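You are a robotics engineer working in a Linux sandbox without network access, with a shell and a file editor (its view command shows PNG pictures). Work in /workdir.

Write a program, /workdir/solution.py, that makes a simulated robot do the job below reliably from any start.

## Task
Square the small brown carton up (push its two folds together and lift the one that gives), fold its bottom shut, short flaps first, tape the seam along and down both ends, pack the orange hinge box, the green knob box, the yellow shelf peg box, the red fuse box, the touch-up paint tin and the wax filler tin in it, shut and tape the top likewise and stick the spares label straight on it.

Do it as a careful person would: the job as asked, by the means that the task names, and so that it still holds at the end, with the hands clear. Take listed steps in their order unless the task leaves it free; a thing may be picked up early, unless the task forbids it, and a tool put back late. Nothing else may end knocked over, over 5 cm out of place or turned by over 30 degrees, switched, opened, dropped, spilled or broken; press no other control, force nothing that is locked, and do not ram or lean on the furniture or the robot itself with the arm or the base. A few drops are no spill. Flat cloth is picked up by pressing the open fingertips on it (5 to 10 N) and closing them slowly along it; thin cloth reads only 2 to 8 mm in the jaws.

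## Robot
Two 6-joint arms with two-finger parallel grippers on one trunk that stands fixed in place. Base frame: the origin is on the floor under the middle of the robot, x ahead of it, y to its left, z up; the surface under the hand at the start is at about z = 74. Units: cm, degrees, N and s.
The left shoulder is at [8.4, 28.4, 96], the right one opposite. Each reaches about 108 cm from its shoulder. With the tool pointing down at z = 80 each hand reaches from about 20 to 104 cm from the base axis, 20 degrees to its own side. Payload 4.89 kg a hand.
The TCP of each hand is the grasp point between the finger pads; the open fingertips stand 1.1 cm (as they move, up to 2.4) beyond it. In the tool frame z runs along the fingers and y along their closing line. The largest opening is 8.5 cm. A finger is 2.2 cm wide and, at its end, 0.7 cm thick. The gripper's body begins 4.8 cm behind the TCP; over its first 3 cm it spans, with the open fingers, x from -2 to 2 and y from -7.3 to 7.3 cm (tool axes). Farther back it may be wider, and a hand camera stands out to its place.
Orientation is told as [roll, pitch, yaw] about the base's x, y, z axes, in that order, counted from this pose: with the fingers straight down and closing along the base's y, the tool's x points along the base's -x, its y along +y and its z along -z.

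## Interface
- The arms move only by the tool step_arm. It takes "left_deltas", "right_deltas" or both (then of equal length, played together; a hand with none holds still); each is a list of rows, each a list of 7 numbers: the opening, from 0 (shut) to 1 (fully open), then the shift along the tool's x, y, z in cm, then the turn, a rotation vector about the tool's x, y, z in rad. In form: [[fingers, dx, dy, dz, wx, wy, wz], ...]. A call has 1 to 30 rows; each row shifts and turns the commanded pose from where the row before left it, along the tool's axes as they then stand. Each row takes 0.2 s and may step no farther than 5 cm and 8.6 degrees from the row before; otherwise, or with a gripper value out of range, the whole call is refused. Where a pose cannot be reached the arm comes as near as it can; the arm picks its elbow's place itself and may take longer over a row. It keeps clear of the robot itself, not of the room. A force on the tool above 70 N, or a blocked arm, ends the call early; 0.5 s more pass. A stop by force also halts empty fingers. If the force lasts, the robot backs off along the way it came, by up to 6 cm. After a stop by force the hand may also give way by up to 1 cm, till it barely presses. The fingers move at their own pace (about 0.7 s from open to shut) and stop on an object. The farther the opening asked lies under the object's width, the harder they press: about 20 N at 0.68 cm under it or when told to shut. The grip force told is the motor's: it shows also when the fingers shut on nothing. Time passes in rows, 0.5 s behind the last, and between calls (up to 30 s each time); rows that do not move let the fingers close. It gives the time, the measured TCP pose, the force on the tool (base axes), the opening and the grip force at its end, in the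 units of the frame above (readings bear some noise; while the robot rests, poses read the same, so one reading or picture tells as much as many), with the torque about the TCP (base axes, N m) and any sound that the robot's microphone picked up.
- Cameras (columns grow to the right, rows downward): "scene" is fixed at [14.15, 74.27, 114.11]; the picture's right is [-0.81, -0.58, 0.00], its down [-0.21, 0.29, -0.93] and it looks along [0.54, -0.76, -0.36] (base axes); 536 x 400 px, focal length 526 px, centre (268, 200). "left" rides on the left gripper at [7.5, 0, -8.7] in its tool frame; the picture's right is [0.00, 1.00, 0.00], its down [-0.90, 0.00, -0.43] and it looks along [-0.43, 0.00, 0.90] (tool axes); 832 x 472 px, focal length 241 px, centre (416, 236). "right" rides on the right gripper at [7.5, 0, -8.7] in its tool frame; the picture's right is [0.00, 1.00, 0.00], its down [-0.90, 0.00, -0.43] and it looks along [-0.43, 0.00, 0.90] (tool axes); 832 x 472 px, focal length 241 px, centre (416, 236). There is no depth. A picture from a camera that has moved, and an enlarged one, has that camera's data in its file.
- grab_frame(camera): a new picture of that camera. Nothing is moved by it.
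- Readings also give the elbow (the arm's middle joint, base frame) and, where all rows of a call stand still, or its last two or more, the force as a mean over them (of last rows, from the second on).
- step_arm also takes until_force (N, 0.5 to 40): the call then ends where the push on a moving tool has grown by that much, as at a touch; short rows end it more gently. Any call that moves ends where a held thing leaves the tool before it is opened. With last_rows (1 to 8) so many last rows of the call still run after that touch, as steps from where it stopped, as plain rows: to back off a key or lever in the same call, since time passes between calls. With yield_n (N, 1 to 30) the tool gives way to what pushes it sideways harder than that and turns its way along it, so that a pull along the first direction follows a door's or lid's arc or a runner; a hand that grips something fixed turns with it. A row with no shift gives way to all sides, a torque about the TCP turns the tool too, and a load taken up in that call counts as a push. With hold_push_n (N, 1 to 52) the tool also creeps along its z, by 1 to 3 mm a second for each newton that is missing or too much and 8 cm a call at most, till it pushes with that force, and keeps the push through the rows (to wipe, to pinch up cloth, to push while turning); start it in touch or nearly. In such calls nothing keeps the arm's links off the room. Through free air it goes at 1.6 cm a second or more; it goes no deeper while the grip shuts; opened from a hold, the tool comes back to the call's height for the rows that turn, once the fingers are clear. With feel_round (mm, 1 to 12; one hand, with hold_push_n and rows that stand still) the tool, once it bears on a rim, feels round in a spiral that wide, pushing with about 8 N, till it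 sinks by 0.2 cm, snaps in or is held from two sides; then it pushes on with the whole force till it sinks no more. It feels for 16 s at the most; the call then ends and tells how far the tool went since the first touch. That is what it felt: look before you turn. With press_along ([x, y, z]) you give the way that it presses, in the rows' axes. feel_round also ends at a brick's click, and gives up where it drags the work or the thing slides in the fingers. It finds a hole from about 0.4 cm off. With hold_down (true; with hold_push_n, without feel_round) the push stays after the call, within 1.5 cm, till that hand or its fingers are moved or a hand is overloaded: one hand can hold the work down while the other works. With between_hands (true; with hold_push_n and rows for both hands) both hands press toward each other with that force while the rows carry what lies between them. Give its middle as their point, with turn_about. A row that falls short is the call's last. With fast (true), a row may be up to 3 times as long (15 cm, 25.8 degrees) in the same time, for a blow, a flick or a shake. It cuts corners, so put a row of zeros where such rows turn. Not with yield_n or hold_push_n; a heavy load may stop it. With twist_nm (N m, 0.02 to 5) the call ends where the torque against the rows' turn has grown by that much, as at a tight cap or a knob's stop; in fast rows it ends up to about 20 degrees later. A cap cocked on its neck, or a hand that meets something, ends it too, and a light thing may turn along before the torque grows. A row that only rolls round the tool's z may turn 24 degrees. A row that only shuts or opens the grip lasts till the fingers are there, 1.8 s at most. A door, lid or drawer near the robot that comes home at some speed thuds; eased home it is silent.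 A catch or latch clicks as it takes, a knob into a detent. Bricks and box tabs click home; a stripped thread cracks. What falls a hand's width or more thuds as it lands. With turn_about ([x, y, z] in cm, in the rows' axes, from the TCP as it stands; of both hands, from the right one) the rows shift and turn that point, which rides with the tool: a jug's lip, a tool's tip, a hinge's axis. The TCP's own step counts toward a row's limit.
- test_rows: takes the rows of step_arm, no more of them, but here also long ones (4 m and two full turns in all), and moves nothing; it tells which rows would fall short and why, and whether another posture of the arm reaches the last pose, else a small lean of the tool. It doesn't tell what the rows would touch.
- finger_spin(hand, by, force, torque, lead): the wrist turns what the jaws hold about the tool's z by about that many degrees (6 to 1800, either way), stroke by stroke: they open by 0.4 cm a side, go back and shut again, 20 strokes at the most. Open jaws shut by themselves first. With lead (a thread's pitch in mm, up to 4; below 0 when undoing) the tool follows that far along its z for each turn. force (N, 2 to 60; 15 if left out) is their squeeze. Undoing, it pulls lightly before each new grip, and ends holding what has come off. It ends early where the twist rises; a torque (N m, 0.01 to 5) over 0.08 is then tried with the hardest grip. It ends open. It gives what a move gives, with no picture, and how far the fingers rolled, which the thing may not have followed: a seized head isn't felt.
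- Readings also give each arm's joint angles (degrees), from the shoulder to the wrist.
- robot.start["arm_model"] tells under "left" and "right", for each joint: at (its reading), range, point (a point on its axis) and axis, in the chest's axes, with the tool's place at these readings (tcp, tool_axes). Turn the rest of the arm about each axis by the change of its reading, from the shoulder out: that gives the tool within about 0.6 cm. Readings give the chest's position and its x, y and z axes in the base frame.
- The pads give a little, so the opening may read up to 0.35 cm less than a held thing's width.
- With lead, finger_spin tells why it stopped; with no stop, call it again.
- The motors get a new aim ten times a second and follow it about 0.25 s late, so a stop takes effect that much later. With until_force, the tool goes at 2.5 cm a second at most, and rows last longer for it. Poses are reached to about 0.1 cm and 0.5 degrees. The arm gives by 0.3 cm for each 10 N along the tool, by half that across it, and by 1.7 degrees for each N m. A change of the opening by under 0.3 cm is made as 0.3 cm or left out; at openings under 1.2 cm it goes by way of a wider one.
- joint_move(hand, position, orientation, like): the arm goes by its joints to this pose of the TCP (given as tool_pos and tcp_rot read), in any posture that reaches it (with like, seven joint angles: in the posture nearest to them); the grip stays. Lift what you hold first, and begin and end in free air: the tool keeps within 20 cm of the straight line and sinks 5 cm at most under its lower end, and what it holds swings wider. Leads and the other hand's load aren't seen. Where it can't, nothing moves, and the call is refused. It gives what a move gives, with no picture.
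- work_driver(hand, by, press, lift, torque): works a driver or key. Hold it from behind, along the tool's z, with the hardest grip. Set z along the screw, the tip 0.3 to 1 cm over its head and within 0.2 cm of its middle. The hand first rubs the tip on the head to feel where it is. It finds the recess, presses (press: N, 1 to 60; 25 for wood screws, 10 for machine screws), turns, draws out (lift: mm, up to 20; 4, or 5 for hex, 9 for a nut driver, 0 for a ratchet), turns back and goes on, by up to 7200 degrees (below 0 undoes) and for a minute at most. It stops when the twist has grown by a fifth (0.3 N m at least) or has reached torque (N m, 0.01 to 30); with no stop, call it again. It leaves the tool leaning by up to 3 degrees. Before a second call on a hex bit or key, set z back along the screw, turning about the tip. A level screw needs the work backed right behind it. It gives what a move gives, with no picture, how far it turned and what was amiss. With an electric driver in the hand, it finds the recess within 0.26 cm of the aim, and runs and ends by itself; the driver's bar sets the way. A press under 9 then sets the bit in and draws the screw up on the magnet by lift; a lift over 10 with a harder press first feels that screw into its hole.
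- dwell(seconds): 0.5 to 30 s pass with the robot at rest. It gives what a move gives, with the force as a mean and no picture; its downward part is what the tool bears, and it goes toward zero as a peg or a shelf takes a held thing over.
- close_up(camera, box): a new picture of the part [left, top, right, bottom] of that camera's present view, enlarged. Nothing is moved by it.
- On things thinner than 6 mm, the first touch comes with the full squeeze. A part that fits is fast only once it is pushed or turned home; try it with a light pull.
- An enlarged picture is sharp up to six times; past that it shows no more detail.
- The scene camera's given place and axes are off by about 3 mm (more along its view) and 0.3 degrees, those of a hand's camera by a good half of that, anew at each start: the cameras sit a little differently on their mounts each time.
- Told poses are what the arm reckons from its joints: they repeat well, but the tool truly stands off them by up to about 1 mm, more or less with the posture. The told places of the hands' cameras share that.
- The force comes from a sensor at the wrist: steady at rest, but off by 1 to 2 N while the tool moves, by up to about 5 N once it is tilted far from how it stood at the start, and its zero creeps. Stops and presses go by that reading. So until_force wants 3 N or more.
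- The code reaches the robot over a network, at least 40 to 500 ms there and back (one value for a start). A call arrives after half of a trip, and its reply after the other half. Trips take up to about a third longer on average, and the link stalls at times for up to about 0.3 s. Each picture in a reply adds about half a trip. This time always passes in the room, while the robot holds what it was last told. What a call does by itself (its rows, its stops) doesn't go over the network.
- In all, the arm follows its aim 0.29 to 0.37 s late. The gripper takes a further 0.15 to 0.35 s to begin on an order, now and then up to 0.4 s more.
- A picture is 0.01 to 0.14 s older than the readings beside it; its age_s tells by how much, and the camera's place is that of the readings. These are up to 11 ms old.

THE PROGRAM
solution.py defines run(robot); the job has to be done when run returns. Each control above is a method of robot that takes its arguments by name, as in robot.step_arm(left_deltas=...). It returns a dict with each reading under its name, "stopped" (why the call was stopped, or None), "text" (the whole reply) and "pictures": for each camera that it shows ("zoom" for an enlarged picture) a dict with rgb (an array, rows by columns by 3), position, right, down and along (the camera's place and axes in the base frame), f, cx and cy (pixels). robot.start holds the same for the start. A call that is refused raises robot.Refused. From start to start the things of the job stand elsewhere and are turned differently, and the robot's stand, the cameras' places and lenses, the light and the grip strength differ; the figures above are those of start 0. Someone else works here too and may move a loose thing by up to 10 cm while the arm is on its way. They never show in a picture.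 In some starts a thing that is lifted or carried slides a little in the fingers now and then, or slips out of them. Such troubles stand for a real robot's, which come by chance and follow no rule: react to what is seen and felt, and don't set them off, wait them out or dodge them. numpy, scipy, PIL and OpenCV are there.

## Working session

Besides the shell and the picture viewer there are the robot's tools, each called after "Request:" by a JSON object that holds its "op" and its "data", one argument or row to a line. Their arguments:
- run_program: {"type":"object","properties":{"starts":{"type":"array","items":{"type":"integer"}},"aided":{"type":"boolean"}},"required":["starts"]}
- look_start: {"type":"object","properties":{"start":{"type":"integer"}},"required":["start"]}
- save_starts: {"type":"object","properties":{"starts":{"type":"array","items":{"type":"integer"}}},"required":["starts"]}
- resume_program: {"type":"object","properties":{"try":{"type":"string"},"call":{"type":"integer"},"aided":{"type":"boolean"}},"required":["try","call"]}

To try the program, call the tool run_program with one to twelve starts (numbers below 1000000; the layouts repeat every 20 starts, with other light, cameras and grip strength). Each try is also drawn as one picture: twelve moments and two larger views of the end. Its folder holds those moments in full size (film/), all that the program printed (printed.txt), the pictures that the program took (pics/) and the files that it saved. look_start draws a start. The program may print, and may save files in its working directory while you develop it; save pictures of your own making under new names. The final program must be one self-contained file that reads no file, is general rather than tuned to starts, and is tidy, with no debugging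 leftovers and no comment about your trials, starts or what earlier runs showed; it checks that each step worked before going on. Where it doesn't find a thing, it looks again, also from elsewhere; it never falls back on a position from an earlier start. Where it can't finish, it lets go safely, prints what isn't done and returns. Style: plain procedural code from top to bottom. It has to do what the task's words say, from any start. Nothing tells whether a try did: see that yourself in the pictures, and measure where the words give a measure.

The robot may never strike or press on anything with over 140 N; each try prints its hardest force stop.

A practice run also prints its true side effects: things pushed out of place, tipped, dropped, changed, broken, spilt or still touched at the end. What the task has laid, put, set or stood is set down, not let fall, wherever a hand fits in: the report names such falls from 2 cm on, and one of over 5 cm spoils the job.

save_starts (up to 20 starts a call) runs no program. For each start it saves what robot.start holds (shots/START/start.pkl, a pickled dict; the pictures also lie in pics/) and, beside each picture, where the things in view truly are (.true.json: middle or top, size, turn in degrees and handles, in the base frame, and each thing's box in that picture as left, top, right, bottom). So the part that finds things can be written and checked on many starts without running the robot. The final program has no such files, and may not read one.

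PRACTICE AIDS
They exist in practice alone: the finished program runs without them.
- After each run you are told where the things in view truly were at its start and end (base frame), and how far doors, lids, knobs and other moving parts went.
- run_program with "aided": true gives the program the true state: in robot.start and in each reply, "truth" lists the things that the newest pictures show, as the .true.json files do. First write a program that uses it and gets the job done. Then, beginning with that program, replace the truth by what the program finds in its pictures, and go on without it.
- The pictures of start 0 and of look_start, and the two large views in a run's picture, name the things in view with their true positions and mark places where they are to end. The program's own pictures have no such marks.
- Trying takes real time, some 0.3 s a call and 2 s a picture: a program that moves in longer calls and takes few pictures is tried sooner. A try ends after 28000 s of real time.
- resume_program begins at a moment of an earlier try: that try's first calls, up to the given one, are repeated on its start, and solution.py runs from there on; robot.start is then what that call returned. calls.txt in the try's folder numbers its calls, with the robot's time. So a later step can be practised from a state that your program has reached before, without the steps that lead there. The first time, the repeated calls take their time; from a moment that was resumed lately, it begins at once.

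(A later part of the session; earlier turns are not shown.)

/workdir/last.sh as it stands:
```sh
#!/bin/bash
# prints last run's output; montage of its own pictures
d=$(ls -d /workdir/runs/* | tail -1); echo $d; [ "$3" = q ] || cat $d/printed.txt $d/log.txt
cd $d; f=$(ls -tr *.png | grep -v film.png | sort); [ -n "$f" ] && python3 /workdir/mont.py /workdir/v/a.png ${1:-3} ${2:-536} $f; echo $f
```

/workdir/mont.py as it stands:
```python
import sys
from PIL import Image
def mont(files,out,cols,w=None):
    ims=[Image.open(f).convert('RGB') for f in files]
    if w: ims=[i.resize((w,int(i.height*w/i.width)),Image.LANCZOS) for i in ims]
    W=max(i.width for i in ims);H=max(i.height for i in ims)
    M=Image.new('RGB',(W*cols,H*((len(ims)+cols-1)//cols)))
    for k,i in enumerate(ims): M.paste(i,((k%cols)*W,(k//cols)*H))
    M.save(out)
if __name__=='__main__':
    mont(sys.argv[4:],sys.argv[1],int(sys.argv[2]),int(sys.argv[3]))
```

Request:
{"op": "run_program", "data": {
  "starts": [0],
  "aided": true
}}

```text
start 0: the program ran to its end; ended at 42 s after 27 calls; force stops 0; side effects: spares gun is still touched; picture: runs/015_start0/film.png
truly, at the start (base frame, cm): small brown carton middle [63.5, 0.2, 74.2], turned -90.0 degrees; orange hinge box middle [85.9, 25.4, 75.8], turned 108.0 degrees; small brown carton inside top [59.0, 0.2, 81.6], turned -90.0 degrees; green knob box middle [52.3, 38.0, 75.8], turned -6.0 degrees; yellow shelf peg box middle [60.7, 36.8, 75.3], turned -38.0 degrees; red fuse box middle [51.3, 24.7, 75.4], turned 172.0 degrees; touch-up paint tin middle [73.4, 24.5, 76.0], turned -132.0 degrees; wax filler tin middle [61.2, 15.6, 75.2], turned 25.0 degrees; spares label middle [69.3, -49.5, 81.5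], turned -90.0 degrees; small brown carton back bottom flap middle [54.7, -14.2, 75.1], turned to 0.0 degrees (shut 90.0, open 0.0); small brown carton right bottom flap middle [55.1, -17.5, 74.4], turned to -0.0 degrees (shut 90.0, open 0.0); small brown carton back wall middle [63.5, -14.2, 75.1], turned to 178.0 degrees (shut 90.0, open 0.0); blue tape gun middle [66.4, -35.1, 76.9], turned 2.0 degrees; small brown carton back top flap middle [72.3, -14.2, 75.1], turned to 0.0 degrees (shut 90.0, open 0.0); small brown carton front bottom flap middle [54.7, 0.2, 74.2], turned to 0.0 degrees (shut 90.0, open 0.0); small brown carton left bottom flap middle [55.1, 3.5, 74.8], turned to 0.0 degrees (shut 90.0, open 0.0)
truly, at the end (base frame, cm): small brown carton middle [63.5, 0.3, 74.2], turned -90.0 degrees; orange hinge box middle [85.9, 25.4, 75.8], turned 108.0 degrees; small brown carton inside top [59.0, 0.3, 81.6], turned -90.0 degrees; green knob box middle [52.3, 38.0, 75.8], turned -6.0 degrees; yellow shelf peg box middle [60.7, 36.8, 75.3], turned -38.0 degrees; red fuse box middle [51.3, 24.7, 75.4], turned 172.0 degrees; touch-up paint tin middle [73.4, 24.5, 76.0], turned -132.0 degrees; wax filler tin middle [61.2, 15.6, 75.2], turned 25.0 degrees; spares label middle [69.3, -49.5, 81.5], turned -90.0 degrees; blue tape gun middle [71.1, -29.1, 86.8], turned 143.0 degrees; small brown carton right top flap middle [71.9, -17.5, 74.4], turned to 0.0 degrees (shut 90.0, open 0.0); label dispenser middle [70.7, -49.5, 77.7], turned -90.0 degrees; small brown carton back top flap middle [72.3, -14.2, 75.1], turned to 0.0 degrees (shut 90.0, open 0.0); small brown carton back wall middle [63.5, -14.2, 75.1], turned to 178.0 degrees (shut 90.0, open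 0.0); small brown carton back bottom flap middle [54.7, -14.2, 75.0], turned to 0.4 degrees (shut 90.0, open 0.0); carton leaflet middle [98.9, -7.0, 87.3], turned -90.0 degrees
truly, parts that move: small brown carton back bottom flap turns from 90 (shut) to 0 (open) degrees: 0 at the start, 0 to 0.4 on the way, 0.4 at the end; small brown carton right bottom flap turns from 90 (shut) to 0 (open) degrees: -0 at the start, -0 to -0 on the way, 0 at the end; small brown carton back wall turns from 90 (shut) to 0 (open) degrees: 178 at the start, 178 to 178 on the way, 178 at the end; small brown carton back top flap turns from 90 (shut) to 0 (open) degrees: 0 at the start, 0 to 0 on the way, 0 at the end; small brown carton front bottom flap turns from 90 (shut) to 0 (open) degrees: 0 at the start, 0 to 0 on the way, 0 at the end; small brown carton left bottom flap turns from 90 (shut) to 0 (open) degrees: 0 at the start, 0 to 0 on the way, 0 at the end; small brown carton right wall turns from 90 (shut) to 0 (open) degrees: 2 at the start, 2 to 2 on the way, 2 at the end; small brown carton right top flap turns from 90 (shut) to 0 (open) degrees: 0 at the start, 0 to 0 on the way, 0 at the end
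```

```bash
cd /workdir; ./last.sh 4 440 | sed 's/|L[^|]*//' | cut -c1-600
```

```text
/workdir/runs/015_start0
2.2 19.9
2.2 19.7
[lifted] t=10.0 |R 60.6,-36.7,97.2 F 0.7,0.1,-4.3 w2.2
[-0.13, 0.4, -0.01]
   truth  c[63.5, 0.2, 74.2] y-90.0 t0 blue tape gun[66.3, -34.7, 93.6] y3.0 t37 rw=2.0 rbf=-0.0 bw=178.0 bbf=0.0 btf=0.0
[turned] t=14.5 |R 71.5,-32.3,110.1 F -4.7,4.4,-1.7 w2.2
[-0.63, 0.06, -0.7]
   truth  c[63.5, 0.2, 74.2] y-90.0 t0 blue tape gun[73.2, -29.3, 104.2] y90.0 t120 btf=0.0 rw=2.0 bw=178.0 rbf=-0.0 bbf=0.0
   stopped: stopped in row 14 (right hand): the force on the tool changed by as mu
[touch] t=19.7 |R 71.5,-32.3,94.9 F -4.9,4.3,-1.4 w2.2
[press] t=20.6 |R 71.5,-32.4,94.7 F -4.0,3.6,6.2 w2.2
[roll] t=22.6 |R 68.5,-32.3,94.6 F -4.3,3.8,3.0 w2.2
[roll] t=24.5 |R 65.6,-32.4,94.6 F -3.8,4.3,2.4 w2.2
[roll] t=26.5 |R 62.5,-32.3,94.5 F -4.0,4.1,0.6 w2.2
[roll] t=28.4 |R 59.5,-32.3,94.5 F -3.7,4.3,-1.0 w2.2
[up] t=30.7 |R 59.5,-32.3,97.6 F -4.3,4.2,-1.9 w2.2
[b15] t=32.7 |R 64.6,-32.2,96.7 F -4.4,4.5,-1.3 w2.2
[b30] t=34.5 |R 69.1,-32.3,93.9 F -4.6,4.5,-1.0 w2.2
[b45] t=36.2 |R 72.8,-32.2,90.0 F -4.7,4.7,-1.3 w2.2
[b60] t=38.2 |R 75.3,-32.3,85.9 F 0.8,3.2,22.2 w2.32
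[up] t=41.6 |R 75.3,-32.3,91.3 F -4.1,4.1,-1.6 w2.2
[{'name': 'small brown carton', 'centre': [63.5, 0.3, 74.2], 'size': [21.0, 10.1, 0.4], 'yaw': -90.0, 'tilt': 0, 'foot_top_z': [74.0, 74.3]}, {'name': 'orange hinge box', 'centre': [85.9, 25.4, 75.8], 'size': [8.5, 5.0, 3.6], 'yaw': 108.0, 'tilt': 0, 'foot_top_z': [74.0, 77.6]}, {'name': 'small brown carton inside', 'top': [59.0, 0.3, 81.6], 'size': [19.8, 13.3], 'yaw': -90.0}, {'name': 'green knob box', 'centre': [52.3, 38.0, 75.8], 'size': [7.0, 3.6, 3.6], 'yaw': -6.0, 'tilt': 0, 'foot_top_z': [74.0, 77.6]}, {'name': 'yellow shelf peg box', 'centre': [60.7, 36.8, 75.3], 'size': [5.5, 4.0, 2.
a0.png a1.png a2.png a3.png a4.png a5.png a6.png
```

View /workdir/v/a.png

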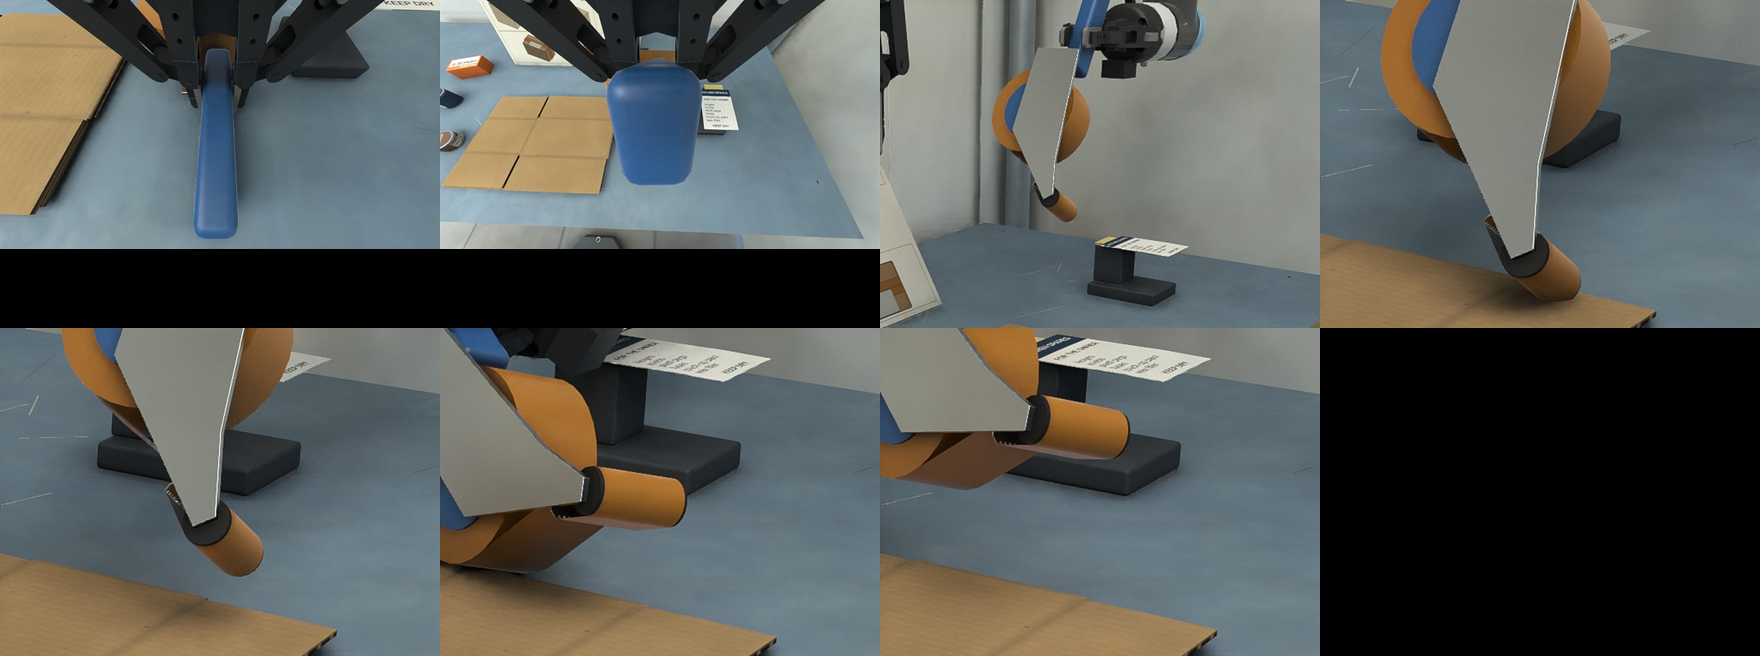

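```bash
cd /workdir && cat xlib.py && cat mk.sh last.sh && ls
```

```text
import numpy as np, json, time
from scipy.spatial.transform import Rotation as Rot
from PIL import Image
np.set_printoptions(precision=2,suppress=True,linewidth=200)
R0=np.diag([-1.,1,-1])
A=lambda *a: np.array(a,float)
def ori(*r): return Rot.from_euler('xyz',r,degrees=True).as_matrix()@R0
def rpy(R): return Rot.from_matrix(R@R0).as_euler('xyz',degrees=True)
def rot(axis,deg):
    axis=np.array(axis,float); return Rot.from_rotvec(axis/np.linalg.norm(axis)*np.radians(deg)).as_matrix()
X,Y,Z=np.eye(3)
def unit(v): return np.array(v,float)/np.linalg.norm(v)
def axes(z,y):
    z=unit(z); y=unit(np.array(y,float)-z*(z@np.array(y,float))); return np.column_stack([np.cross(y,z),y,z])
S={}
_log=open("log.txt","w")
def print(*a): _log.write(" ".join(str(x) for x in a)+"\n"); _log.flush()
def init(robot):
    S['robot']=robot; S['r']=robot.start
    for h in('left','right'):
        S[h]=meas(h); S[h+'_g']=min(1,robot.start[h+'_width']/8.5)
    S['truth']={t['name'].replace('small brown carton','c'):t for t in robot.start.get('truth',[])}
def meas(h): return np.array(S['r'][h+'_tool_pos'],float),ori(*S['r'][h+'_tcp_rot'])
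def F(h): return np.array(S['r'][h+'_force'])
def took(r):
    if 'left_tool_pos' in r: S['r']=r
    for t in r.get('truth',[]) or []: S['truth'][t['name'].replace('small brown carton','c')]=t
    return r
def interp(a,b,n):
    dv=Rot.from_matrix(a[1].T@b[1]).as_rotvec()
    return [(a[0]+(b[0]-a[0])*k/n,a[1]@Rot.from_rotvec(dv*k/n).as_matrix()) for k in range(1,n+1)]
def nsteps(a,b,v,w):
    return max(1,int(np.ceil(max(np.linalg.norm(b[0]-a[0])/v,np.degrees(Rot.from_matrix(a[1].T@b[1]).magnitude())/w)-1e-6)))
def play(left=None,right=None,lg=None,rg=None,**kw):
    P={h:p for h,p in(('left',left),('right',right)) if p is not None}
    if lg is not None: S['left_g']=lg
    if rg is not None: S['right_g']=rg
    n=max(len(p) for p in P.values())
    for h in P: P[h]=list(P[h])+[P[h][-1]]*(n-len(P[h]))
    Q={h:[] for h in P}; prev={h:S[h] for h in P}
    for i in range(n):
        m=max(nsteps(prev[h],P[h][i],4.8,8.4) for h in P)
        for h in P: Q[h]+=interp(prev[h],P[h][i],m); prev[h]=P[h][i]
    P=Q; n=len(P[h])
    for i in range(0,n,30):
        args={}
        for h in P:
            cur=S[h]; rows=[]
            for p,R in P[h][i:i+30]:
                rows.append([float(S[h+'_g'])]+[float(x) for x in cur[1].T@(p-cur[0])]+[float(x) for x in Rot.from_matrix(cur[1].T@R).as_rotvec()]); cur=(p,R)
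            args[h+'_deltas']=rows; S[h]=cur
        r=took(S['robot'].step_arm(**args,**kw))
        if r['stopped'] or 'hold_push_n' in kw or 'yield_n' in kw:
            for h in P: S[h]=meas(h)
        if r['stopped']:
            print('   stopped:',r['stopped'][:70]); break
    return r
def go(left=None,right=None,v=4.,w=8.,**kw):
    T={h:(np.array(p[0],float),S[h][1] if p[1] is None else p[1]) for h,p in(('left',left),('right',right)) if p is not None}
    n=max(nsteps(S[h],T[h],v,w) for h in T)
    return play(**{h:interp(S[h],T[h],n) for h in T},**kw)
def shift(h,d,**kw): return go(**{h:(S[h][0]+np.array(d,float),None)},**kw)
def grip(h,g,n=1):
    S[h+'_g']=g; return play(**{h:[S[h]]*n})
def jmove(h,p,R,**kw):
    r=took(S['robot'].joint_move(hand=h,position=[float(x) for x in p],orientation=[float(x) for x in rpy(R)],**kw)); S[h]=(np.array(p,float),R); return r
def fm(v,n=1): return ','.join(f'{x:.{n}f}' for x in v)
def rep(tag=''):
    r=S['r']
    print(f"[{tag}] t={r['clock']}",*[f"|{h[0].upper()} {fm(r[h+'_tool_pos'])} F {fm(r[h+'_force'])} w{r[h+'_width']}" for h in('left','right')])
def proj(p,P):
    d=np.array(P)-p['position']; z=d@p['along']
    return np.array([p['cx']+p['f']*(d@p['right'])/z,p['cy']+p['f']*(d@p['down'])/z]),z
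def snap(n,cam='scene',at=None,half=20):
    rb=S['robot']
    if at is None: r=took(rb.grab_frame(camera=cam)); im=r['pictures'][cam]['rgb']
    else:
        if cam=='scene': p=S.get('scene') or rb.grab_frame(camera='scene')['pictures']['scene']; S['scene']=p; W,H=536,400
        else:
            q,R=meas(cam); W,H=832,472
            p=dict(position=q+R@A(7.5,0,-8.7),right=R[:,1],down=R@A(-.9024,0,-.431),along=R@A(-.431,0,.9024),f=241.3,cx=416,cy=236)
        u,z=proj(p,at); w=half*p['f']/z
        b=[max(0,u[0]-w*W/H),max(0,u[1]-w),min(W,u[0]+w*W/H),min(H,u[1]+w)]
        r=took(rb.close_up(camera=cam,box=[int(x) for x in b])); im=r['pictures']['zoom']['rgb']
    if n: Image.fromarray(im if cam=='scene' else im[::-1,::-1]).save(n+'.png')
    return r
def tru(r,tag='',only=None):
    o=[]
    for t in r.get('truth',[]):
        n=t['name'].replace('small brown carton','c')
        if 'now' in t: o.append(f"{''.join(w[0] for w in n.split()[1:])}={t['now']:.1f}")
        elif n=='c' or (only and any(k in n for k in only)): o.append(f"{n}{t['centre']} y{t['yaw']} t{t['tilt']}")
    print('   truth',tag,' '.join(o))
#!/bin/bash
cd /workdir; cat xlib.py $1 > solution.py
#!/bin/bash
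# prints last run's output; montage of its own pictures
d=$(ls -d /workdir/runs/* | tail -1); echo $d; [ "$3" = q ] || cat $d/printed.txt $d/log.txt
cd $d; f=$(ls -tr *.png | grep -v film.png | sort); [ -n "$f" ] && python3 /workdir/mont.py /workdir/v/a.png ${1:-3} ${2:-536} $f; echo $f
e1.py
e2.py
kin.py
last.sh
mk.sh
mont.py
pics
rect.py
runs
shots
solution.py
start0
summ.py
v
xlib.py
```

```bash
cd /workdir && cat e1.py && echo ------- && cat e2.py && echo ------ && cat kin.py && cat rect.py
```

```text
def square(C,final):
    yl=C[1]+10.5
    def Lp(la,y=yl):
        R=rot(X,-la)@ori(0,0,-90); return A(C[0],y,74.1+2.2*np.sin(np.radians(la)))-R@A(-1.1,0,2.2),R
    def Rp(a,pre=0,ra=5):
        R=rot(X,ra)@ori(0,0,90); t=np.radians(a)
        return A(C[0],yl-21-14.5*np.cos(t)+pre,74.35+14.5*np.sin(t))-R@A(-1.1,0,2.2),R
    up=lambda P,h:(P[0]+A(0,0,h),P[1])
    go(left=up(Lp(5,yl+.5),12),right=up(Rp(2,-.8),12),lg=.5,rg=.5)
    go(left=Lp(5,yl+.5),right=Rp(2,-.8),v=2)
    go(left=Lp(5,yl-.9),right=Rp(2,.9),v=.3); rep('pushed')
    As=list(np.arange(2.5,8,.5))+list(np.arange(8,20,1.5))
    pre=lambda a:np.interp(a,[6,20],[.9,.15])
    play(left=[Lp(5,yl-pre(a)) for a in As],right=[Rp(a,pre(a)) for a in As]); rep('20')
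    As=np.arange(20,final+.1,2.5)
    la=lambda a:np.interp(a,[20,90,130],[5,25,45])
    play(left=[Lp(la(a),yl+np.interp(a,[20,90],[-.15,.35])) for a in As],right=[Rp(a,np.interp(a,[20,50],[.15,0])) for a in As]); rep('sq')
    return Lp,Rp,la,yl
def run(robot):
    init(robot)
    C=A(71.95,0.1,74)
    Lp,Rp,la,yl=square(C,60)
    a=60
    for k,b in enumerate([90,110,130]):
        As=np.arange(a,b+.1,2.5)
        play(left=[Lp(la(a),yl+np.interp(a,[20,90,130],[-.15,.35,1.5])) for a in As],right=[Rp(a,0,5) for a in As]); rep(f'to {b}')
        tru(snap(f'a{k}',at=C+A(0,0,8)))
        for c in (b-15,b-30,b-45,b-60):
            play(right=[Rp(x) for x in np.linspace(c+15,c,6)]); rep(f'back {c}')
            tru(snap(f'b{k}' if c==b-60 else None,at=C+A(0,0,8)))
        a=b-60
    robot.dwell(seconds=20)
    tru(snap(None,at=C+A(0,0,8)))
-------
ROLLER=A(23.7,-3.1,0)
def run(robot):
    init(robot)
    g=S['truth']['blue tape gun']; G=rot(Z,g['yaw']); H=np.array(g['handles'][0])
    GU=3.5
    p=H+G@A(GU,.4,.3); R=G@R0
    go(right=(p+A(0,0,12),R),rg=.55)
    go(right=(p,R),v=2)
    r=grip('right',0); print(r['right_width'],r['right_gripper_force'])
    r=grip('right',.06); print(r['right_width'],r['right_gripper_force'])
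    snap('a0','right')
    shift('right',[0,0,20],v=2); rep('lifted'); print(S['r']['right_moment'])
    tru(snap('a1','right'),only=['gun'])
    def pose(c,b):
        Gw=rot(Y,90+b)@rot(X,90)
        return c+Gw@(A(GU,.4,.3)-ROLLER),Gw@R0
    go(right=pose(A(68,-32,90),0)); rep('turned'); print(S['r']['right_moment'])
    tru(snap('a2',at=A(68,-32,98)),only=['gun'])
    go(right=pose(A(68,-32,78),0))
    shift('right',[0,0,-4],v=.3,until_force=4); rep('touch')
    shift('right',[0,0,-.3],v=.3); rep('press')
    for i in range(4):
        shift('right',[-3,0,0],v=.5); rep('roll')
    snap('a3',at=A(61,-32,78),half=9)
    c=A(56,-32,75.2)
    shift('right',[0,0,3],v=.5); rep('up')
    snap('a4',at=A(61,-32,78),half=9)
    for b in (15,30,45,60):
        play(right=[pose(c+A(0,0,3),x) for x in np.linspace(b-15,b,6)[1:]]); rep(f'b{b}'); 
        if 'sound' in S['r']['text']: print(S['r']['text'][-200:])
    snap('a5',at=A(61,-32,78),half=9)
    shift('right',[0,0,6],v=.5); rep('up')
    r=snap('a6',at=A(61,-32,78),half=9); print(r['truth'])
------
import numpy as np,pickle
from scipy.spatial.transform import Rotation as Rot
np.set_printoptions(precision=1,suppress=True,linewidth=200)
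D=pickle.load(open('/workdir/shots/0/start.pkl','rb')); M=D['arm_model']; CH=np.array([0,0,96.])
J=[0,1,3,4,5,6]
R0=np.diag([-1.,1,-1])
def ori(*r): return Rot.from_euler('xyz',r,degrees=True).as_matrix()@R0
def rot(axis,deg):
    axis=np.array(axis,float); return Rot.from_rotvec(axis/np.linalg.norm(axis)*np.radians(deg)).as_matrix()
X,Y,Z=np.eye(3); A=lambda *a: np.array(a,float)
def unit(v): return np.array(v,float)/np.linalg.norm(v)
def axes(z,y):
    z=unit(z); y=unit(np.array(y,float)-z*(z@np.array(y,float))); return np.column_stack([np.cross(y,z),y,z])
def rod(a,t):
    K=np.array([[0,-a[2],a[1]],[a[2],0,-a[0]],[-a[1],a[0],0]]); return np.eye(3)+np.sin(t)*K+(1-np.cos(t))*K@K
def fk(h,q):
    m=M[h]; R=np.eye(3); t=CH.copy(); P=[];Ax=[]
    for k,j in enumerate(J):
        a=unit(m['axis'][j]); p=np.array(m['point'][j]); P.append(R@p+t); Ax.append(R@a)
        r=rod(a,np.radians(q[k]-m['at'][j])); t=R@(p-r@p)+t; R=R@r
    return R@np.array(m['tcp'])+t,R@np.array(m['tool_axes']).T,np.array(P),np.array(Ax)
def home(h): return np.array([M[h]['at'][j] for j in J])
LIM=np.array([M['left']['range'][j] for j in J])
def ik(h,p,R,q=None,it=60):
    q=home(h) if q is None else np.array(q,float)
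    for i in range(it):
        a,Ra,P,Ax=fk(h,q); e=np.r_[p-a,20*Rot.from_matrix(R@Ra.T).as_rotvec()]
        if np.linalg.norm(e)<.01: break
        Jm=np.vstack([np.cross(Ax,a-P).T,20*Ax.T]); d=Jm.T@np.linalg.solve(Jm@Jm.T+.5*np.eye(6),e)
        d*=min(1,.3/np.abs(d).max()); q=q+np.degrees(d)
    return q,np.linalg.norm(e)
def track(h,poses,q=None):
    q=home(h) if q is None else q; out=[]
    for p,R in poses:
        a,Ra=fk(h,q)[:2]; dv=Rot.from_matrix(Ra.T@R).as_rotvec(); n=int(max(np.linalg.norm(dv)/.15,np.linalg.norm(p-a)/5))+1
        for k in range(1,n+1): q,e=ik(h,a+(p-a)*k/n,Ra@Rot.from_rotvec(dv*k/n).as_matrix(),q,20)
        out.append((q,e))
    return out
def show(h,poses,q=None):
    for (p,R),(q,e) in zip(poses,track(h,poses,q)):
        P=fk(h,q)[2]
        print(p,'q',q,'ERR' if e>.1 else '','LIM' if ((q<LIM[:,0])|(q>LIM[:,1])).any() else '','elb',P[2],'w1',P[3],'w2',P[4])
    return q
import numpy as np,json,cv2
from PIL import Image
def load(f):
    p=json.load(open(f+'.json')); p={k:np.array(v) for k,v in p.items()}; p['rgb']=np.array(Image.open(f+'.png').convert('RGB')); return p
def plane(p,o,u,v,ur,vr,s):
    U,V=np.meshgrid(np.arange(ur[0],ur[1],1/s),np.arange(vr[1],vr[0],-1/s))
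    d=np.array(o)+U[...,None]*np.array(u)+V[...,None]*np.array(v)-p['position']; z=d@p['along']
    return cv2.remap(p['rgb'],(p['cx']+p['f']*(d@p['right'])/z-.5).astype('f4'),(p['cy']+p['f']*(d@p['down'])/z-.5).astype('f4'),cv2.INTER_CUBIC)
def grid(im,ur,vr,s,st=1):
    im=im.copy()
    for a in range(int(np.ceil(ur[0])),int(ur[1])+1,st):
        x=int((a-ur[0])*s); im[::3,x:x+1]=(255,255,0); cv2.putText(im,str(a),(x+2,12),0,.4,(255,255,0))
    for a in range(int(np.ceil(vr[0])),int(vr[1])+1,st):
        y=int((vr[1]-a)*s); im[y:y+1,::3]=(255,255,0); cv2.putText(im,str(a),(2,y-2),0,.4,(255,255,0))
    return im
```

View /workdir/start0/pics/000_scene.png

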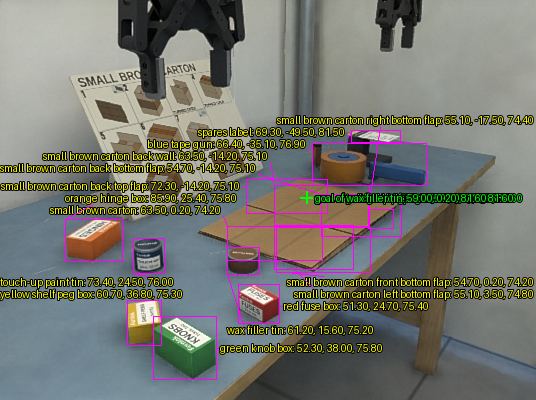

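```bash
cd /workdir && ls -la v pics runs; ls runs/015_start0; cat shots/0/pics/*scene.true.json | head -c 5000
```

```text
pics:
total 8
drwxr-xr-x 2 agent agent 4096 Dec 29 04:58 .
drwxr-xr-x 7 agent agent 4096 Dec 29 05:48 ..

runs:
total 64
drwxr-xr-x 16 agent agent 4096 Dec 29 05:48 .
drwxr-xr-x  7 agent agent 4096 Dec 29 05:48 ..
drwxr-xr-x  4 agent agent 4096 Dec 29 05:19 002_start0
drwxr-xr-x  4 agent agent 4096 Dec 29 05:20 003_start0
drwxr-xr-x  4 agent agent 4096 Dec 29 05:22 004_start0
drwxr-xr-x  4 agent agent 4096 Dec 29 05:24 005_start0
drwxr-xr-x  4 agent agent 4096 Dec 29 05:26 006_start0
drwxr-xr-x  4 agent agent 4096 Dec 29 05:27 007_start0
drwxr-xr-x  4 agent agent 4096 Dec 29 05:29 008_start0
drwxr-xr-x  4 agent agent 4096 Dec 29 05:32 009_start3
drwxr-xr-x  4 agent agent 4096 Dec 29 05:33 010_start0
drwxr-xr-x  4 agent agent 4096 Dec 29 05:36 011_start3
drwxr-xr-x  4 agent agent 4096 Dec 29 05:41 012_start3
drwxr-xr-x  4 agent agent 4096 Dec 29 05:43 013_start3
drwxr-xr-x  4 agent agent 4096 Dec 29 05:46 014_start3
drwxr-xr-x  4 agent agent 4096 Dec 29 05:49 015_start0

v:
total 9236
drwxr-xr-x 2 agent agent    4096 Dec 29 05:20 .
drwxr-xr-x 7 agent agent    4096 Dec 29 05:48 ..
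-rw-r--r-- 1 agent agent 1086342 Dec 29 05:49 a.png
-rw-r--r-- 1 agent agent 2391534 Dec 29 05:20 b.png
-rw-r--r-- 1 agent agent 3545823 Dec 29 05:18 scenes0.png
-rw-r--r-- 1 agent agent 2417130 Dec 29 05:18 scenes1.png
a0.png
a1.png
a2.png
a3.png
a4.png
a5.png
a6.png
calls.txt
film
film.png
log.txt
pics
printed.txt
solution.py
{"time_s": 0.0, "things": [{"name": "small brown carton", "centre": [63.5, 0.2, 74.2], "size": [21.0, 10.1, 0.4], "yaw": -90.0, "tilt": 0, "foot_top_z": [74.0, 74.3], "box": [227, 226, 322, 260]}, {"name": "orange hinge box", "centre": [85.9, 25.4, 75.8], "size": [8.5, 5.0, 3.6], "yaw": 108.0, "tilt": 0, "foot_top_z": [74.0, 77.6], "box": [65, 219, 122, 261]}, {"name": "small brown carton inside", "top": [59.0, 0.2, 81.6], "size": [19.8, 13.3], "yaw": -90.0}, {"name": "green knob box", "centre": [52.3, 38.0, 75.8], "size": [7.0, 3.6, 3.6], "yaw": -6.0, "tilt": 0, "foot_top_z": [74.0, 77.6], "box": [153, 316, 216, 379]}, {"name": "yellow shelf peg box", "centre": [60.7, 36.8, 75.3], "size": [5.5, 4.0, 2.6], "yaw": -38.0, "tilt": 0, "foot_top_z": [74.0, 76.6], "box": [127, 300, 161, 345]}, {"name": "red fuse box", "centre": [51.3, 24.7, 75.4], "size": [5.0, 3.0, 2.8], "yaw": 172.0, "tilt": 0, "foot_top_z": [74.0, 76.8], "box": [238, 284, 279, 323]}, {"name": "touch-up paint tin", "centre": [73.4, 24.5, 76.0], "size": [4.6, 4.6, 4.0], "yaw": -132.0, "tilt": 0, "foot_top_z": [74.0, 78.0], "box": [133, 238, 164, 273]}, {"name": "wax filler tin", "centre": [61.2, 15.6, 75.2], "size": [5.0, 5.0, 2.4], "yaw": 25.0, "tilt": 0, "foot_top_z": [74.0, 76.4], "box": [227, 247, 259, 274]}, {"name": "spares label", "centre": [69.3, -49.5, 81.5], "size": [7.0, 10.5, 0.0], "yaw": -90.0, "tilt": 0, "foot_top_z": [81.4, 81.6], "box": [351, 130, 400, 142]}, {"name": "small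 brown carton back bottom flap", "centre": [54.7, -14.2, 75.1], "handles": [[51.9, -17.6, 75.1]], "moves": "turns", "axis": [0.0, -1.0, 0.0], "pivot": [58.4, -14.2, 75.1], "now": 0.0, "shut_open": [90.0, 0.0], "box": [321, 194, 401, 236]}, {"name": "small brown carton right bottom flap", "centre": [55.1, -17.5, 74.4], "handles": [[52.3, -15.2, 74.3]], "moves": "turns", "axis": [0.0, 1.0, -0.03], "pivot": [58.8, -17.5, 74.4], "now": -0.0, "shut_open": [90.0, 0.0], "box": [368, 209, 393, 228]}, {"name": "small brown carton back wall", "centre": [63.5, -14.2, 75.1], "moves": "turns", "axis": [-1.0, 0.0, 0.0], "pivot": [63.5, -24.7, 74.9], "now": 178.0, "shut_open": [90.0, 0.0], "box": [274, 185, 369, 226]}, {"name": "blue tape gun", "centre": [66.4, -35.1, 76.9], "size": [30.7, 12.5, 5.8], "yaw": 2.0, "tilt": 0, "foot_top_z": [74.0, 79.8], "handles": [[57.1, -37.2, 76.9]], "box": [312, 143, 426, 185]}, {"name": "small brown carton back top flap", "centre": [72.3, -14.2, 75.1], "handles": [[75.1, -14.2, 75.1]], "moves": "turns", "axis": [0.0, 1.0, 0.0], "pivot": [68.6, -14.2, 75.1], "now": 0.0, "shut_open": [90.0, 0.0], "box": [246, 179, 327, 213]}, {"name": "small brown carton front bottom flap", "centre": [54.7, 0.2, 74.2], "handles": [[51.9, 3.6, 74.2]], "moves": "turns", "axis": [0.0, 1.0, 0.0], "pivot": [58.4, 0.2, 74.2], "now": 0.0, "shut_open": [90.0, 0.0], "box": [276, 227, 370, 272]}, {"name": "small brown carton left bottom flap", "centre": [55.1, 3.5, 74.8], "handles": [[52.3, 1.2, 74.9]], "moves": "turns", "axis": [0.0, -1.0, 0.03], "pivot": [58.8, 3.5, 74.8], "now": 0.0, "shut_open": [90.0, 0.0], "box": [274, 225, 353, 269]}]}
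```

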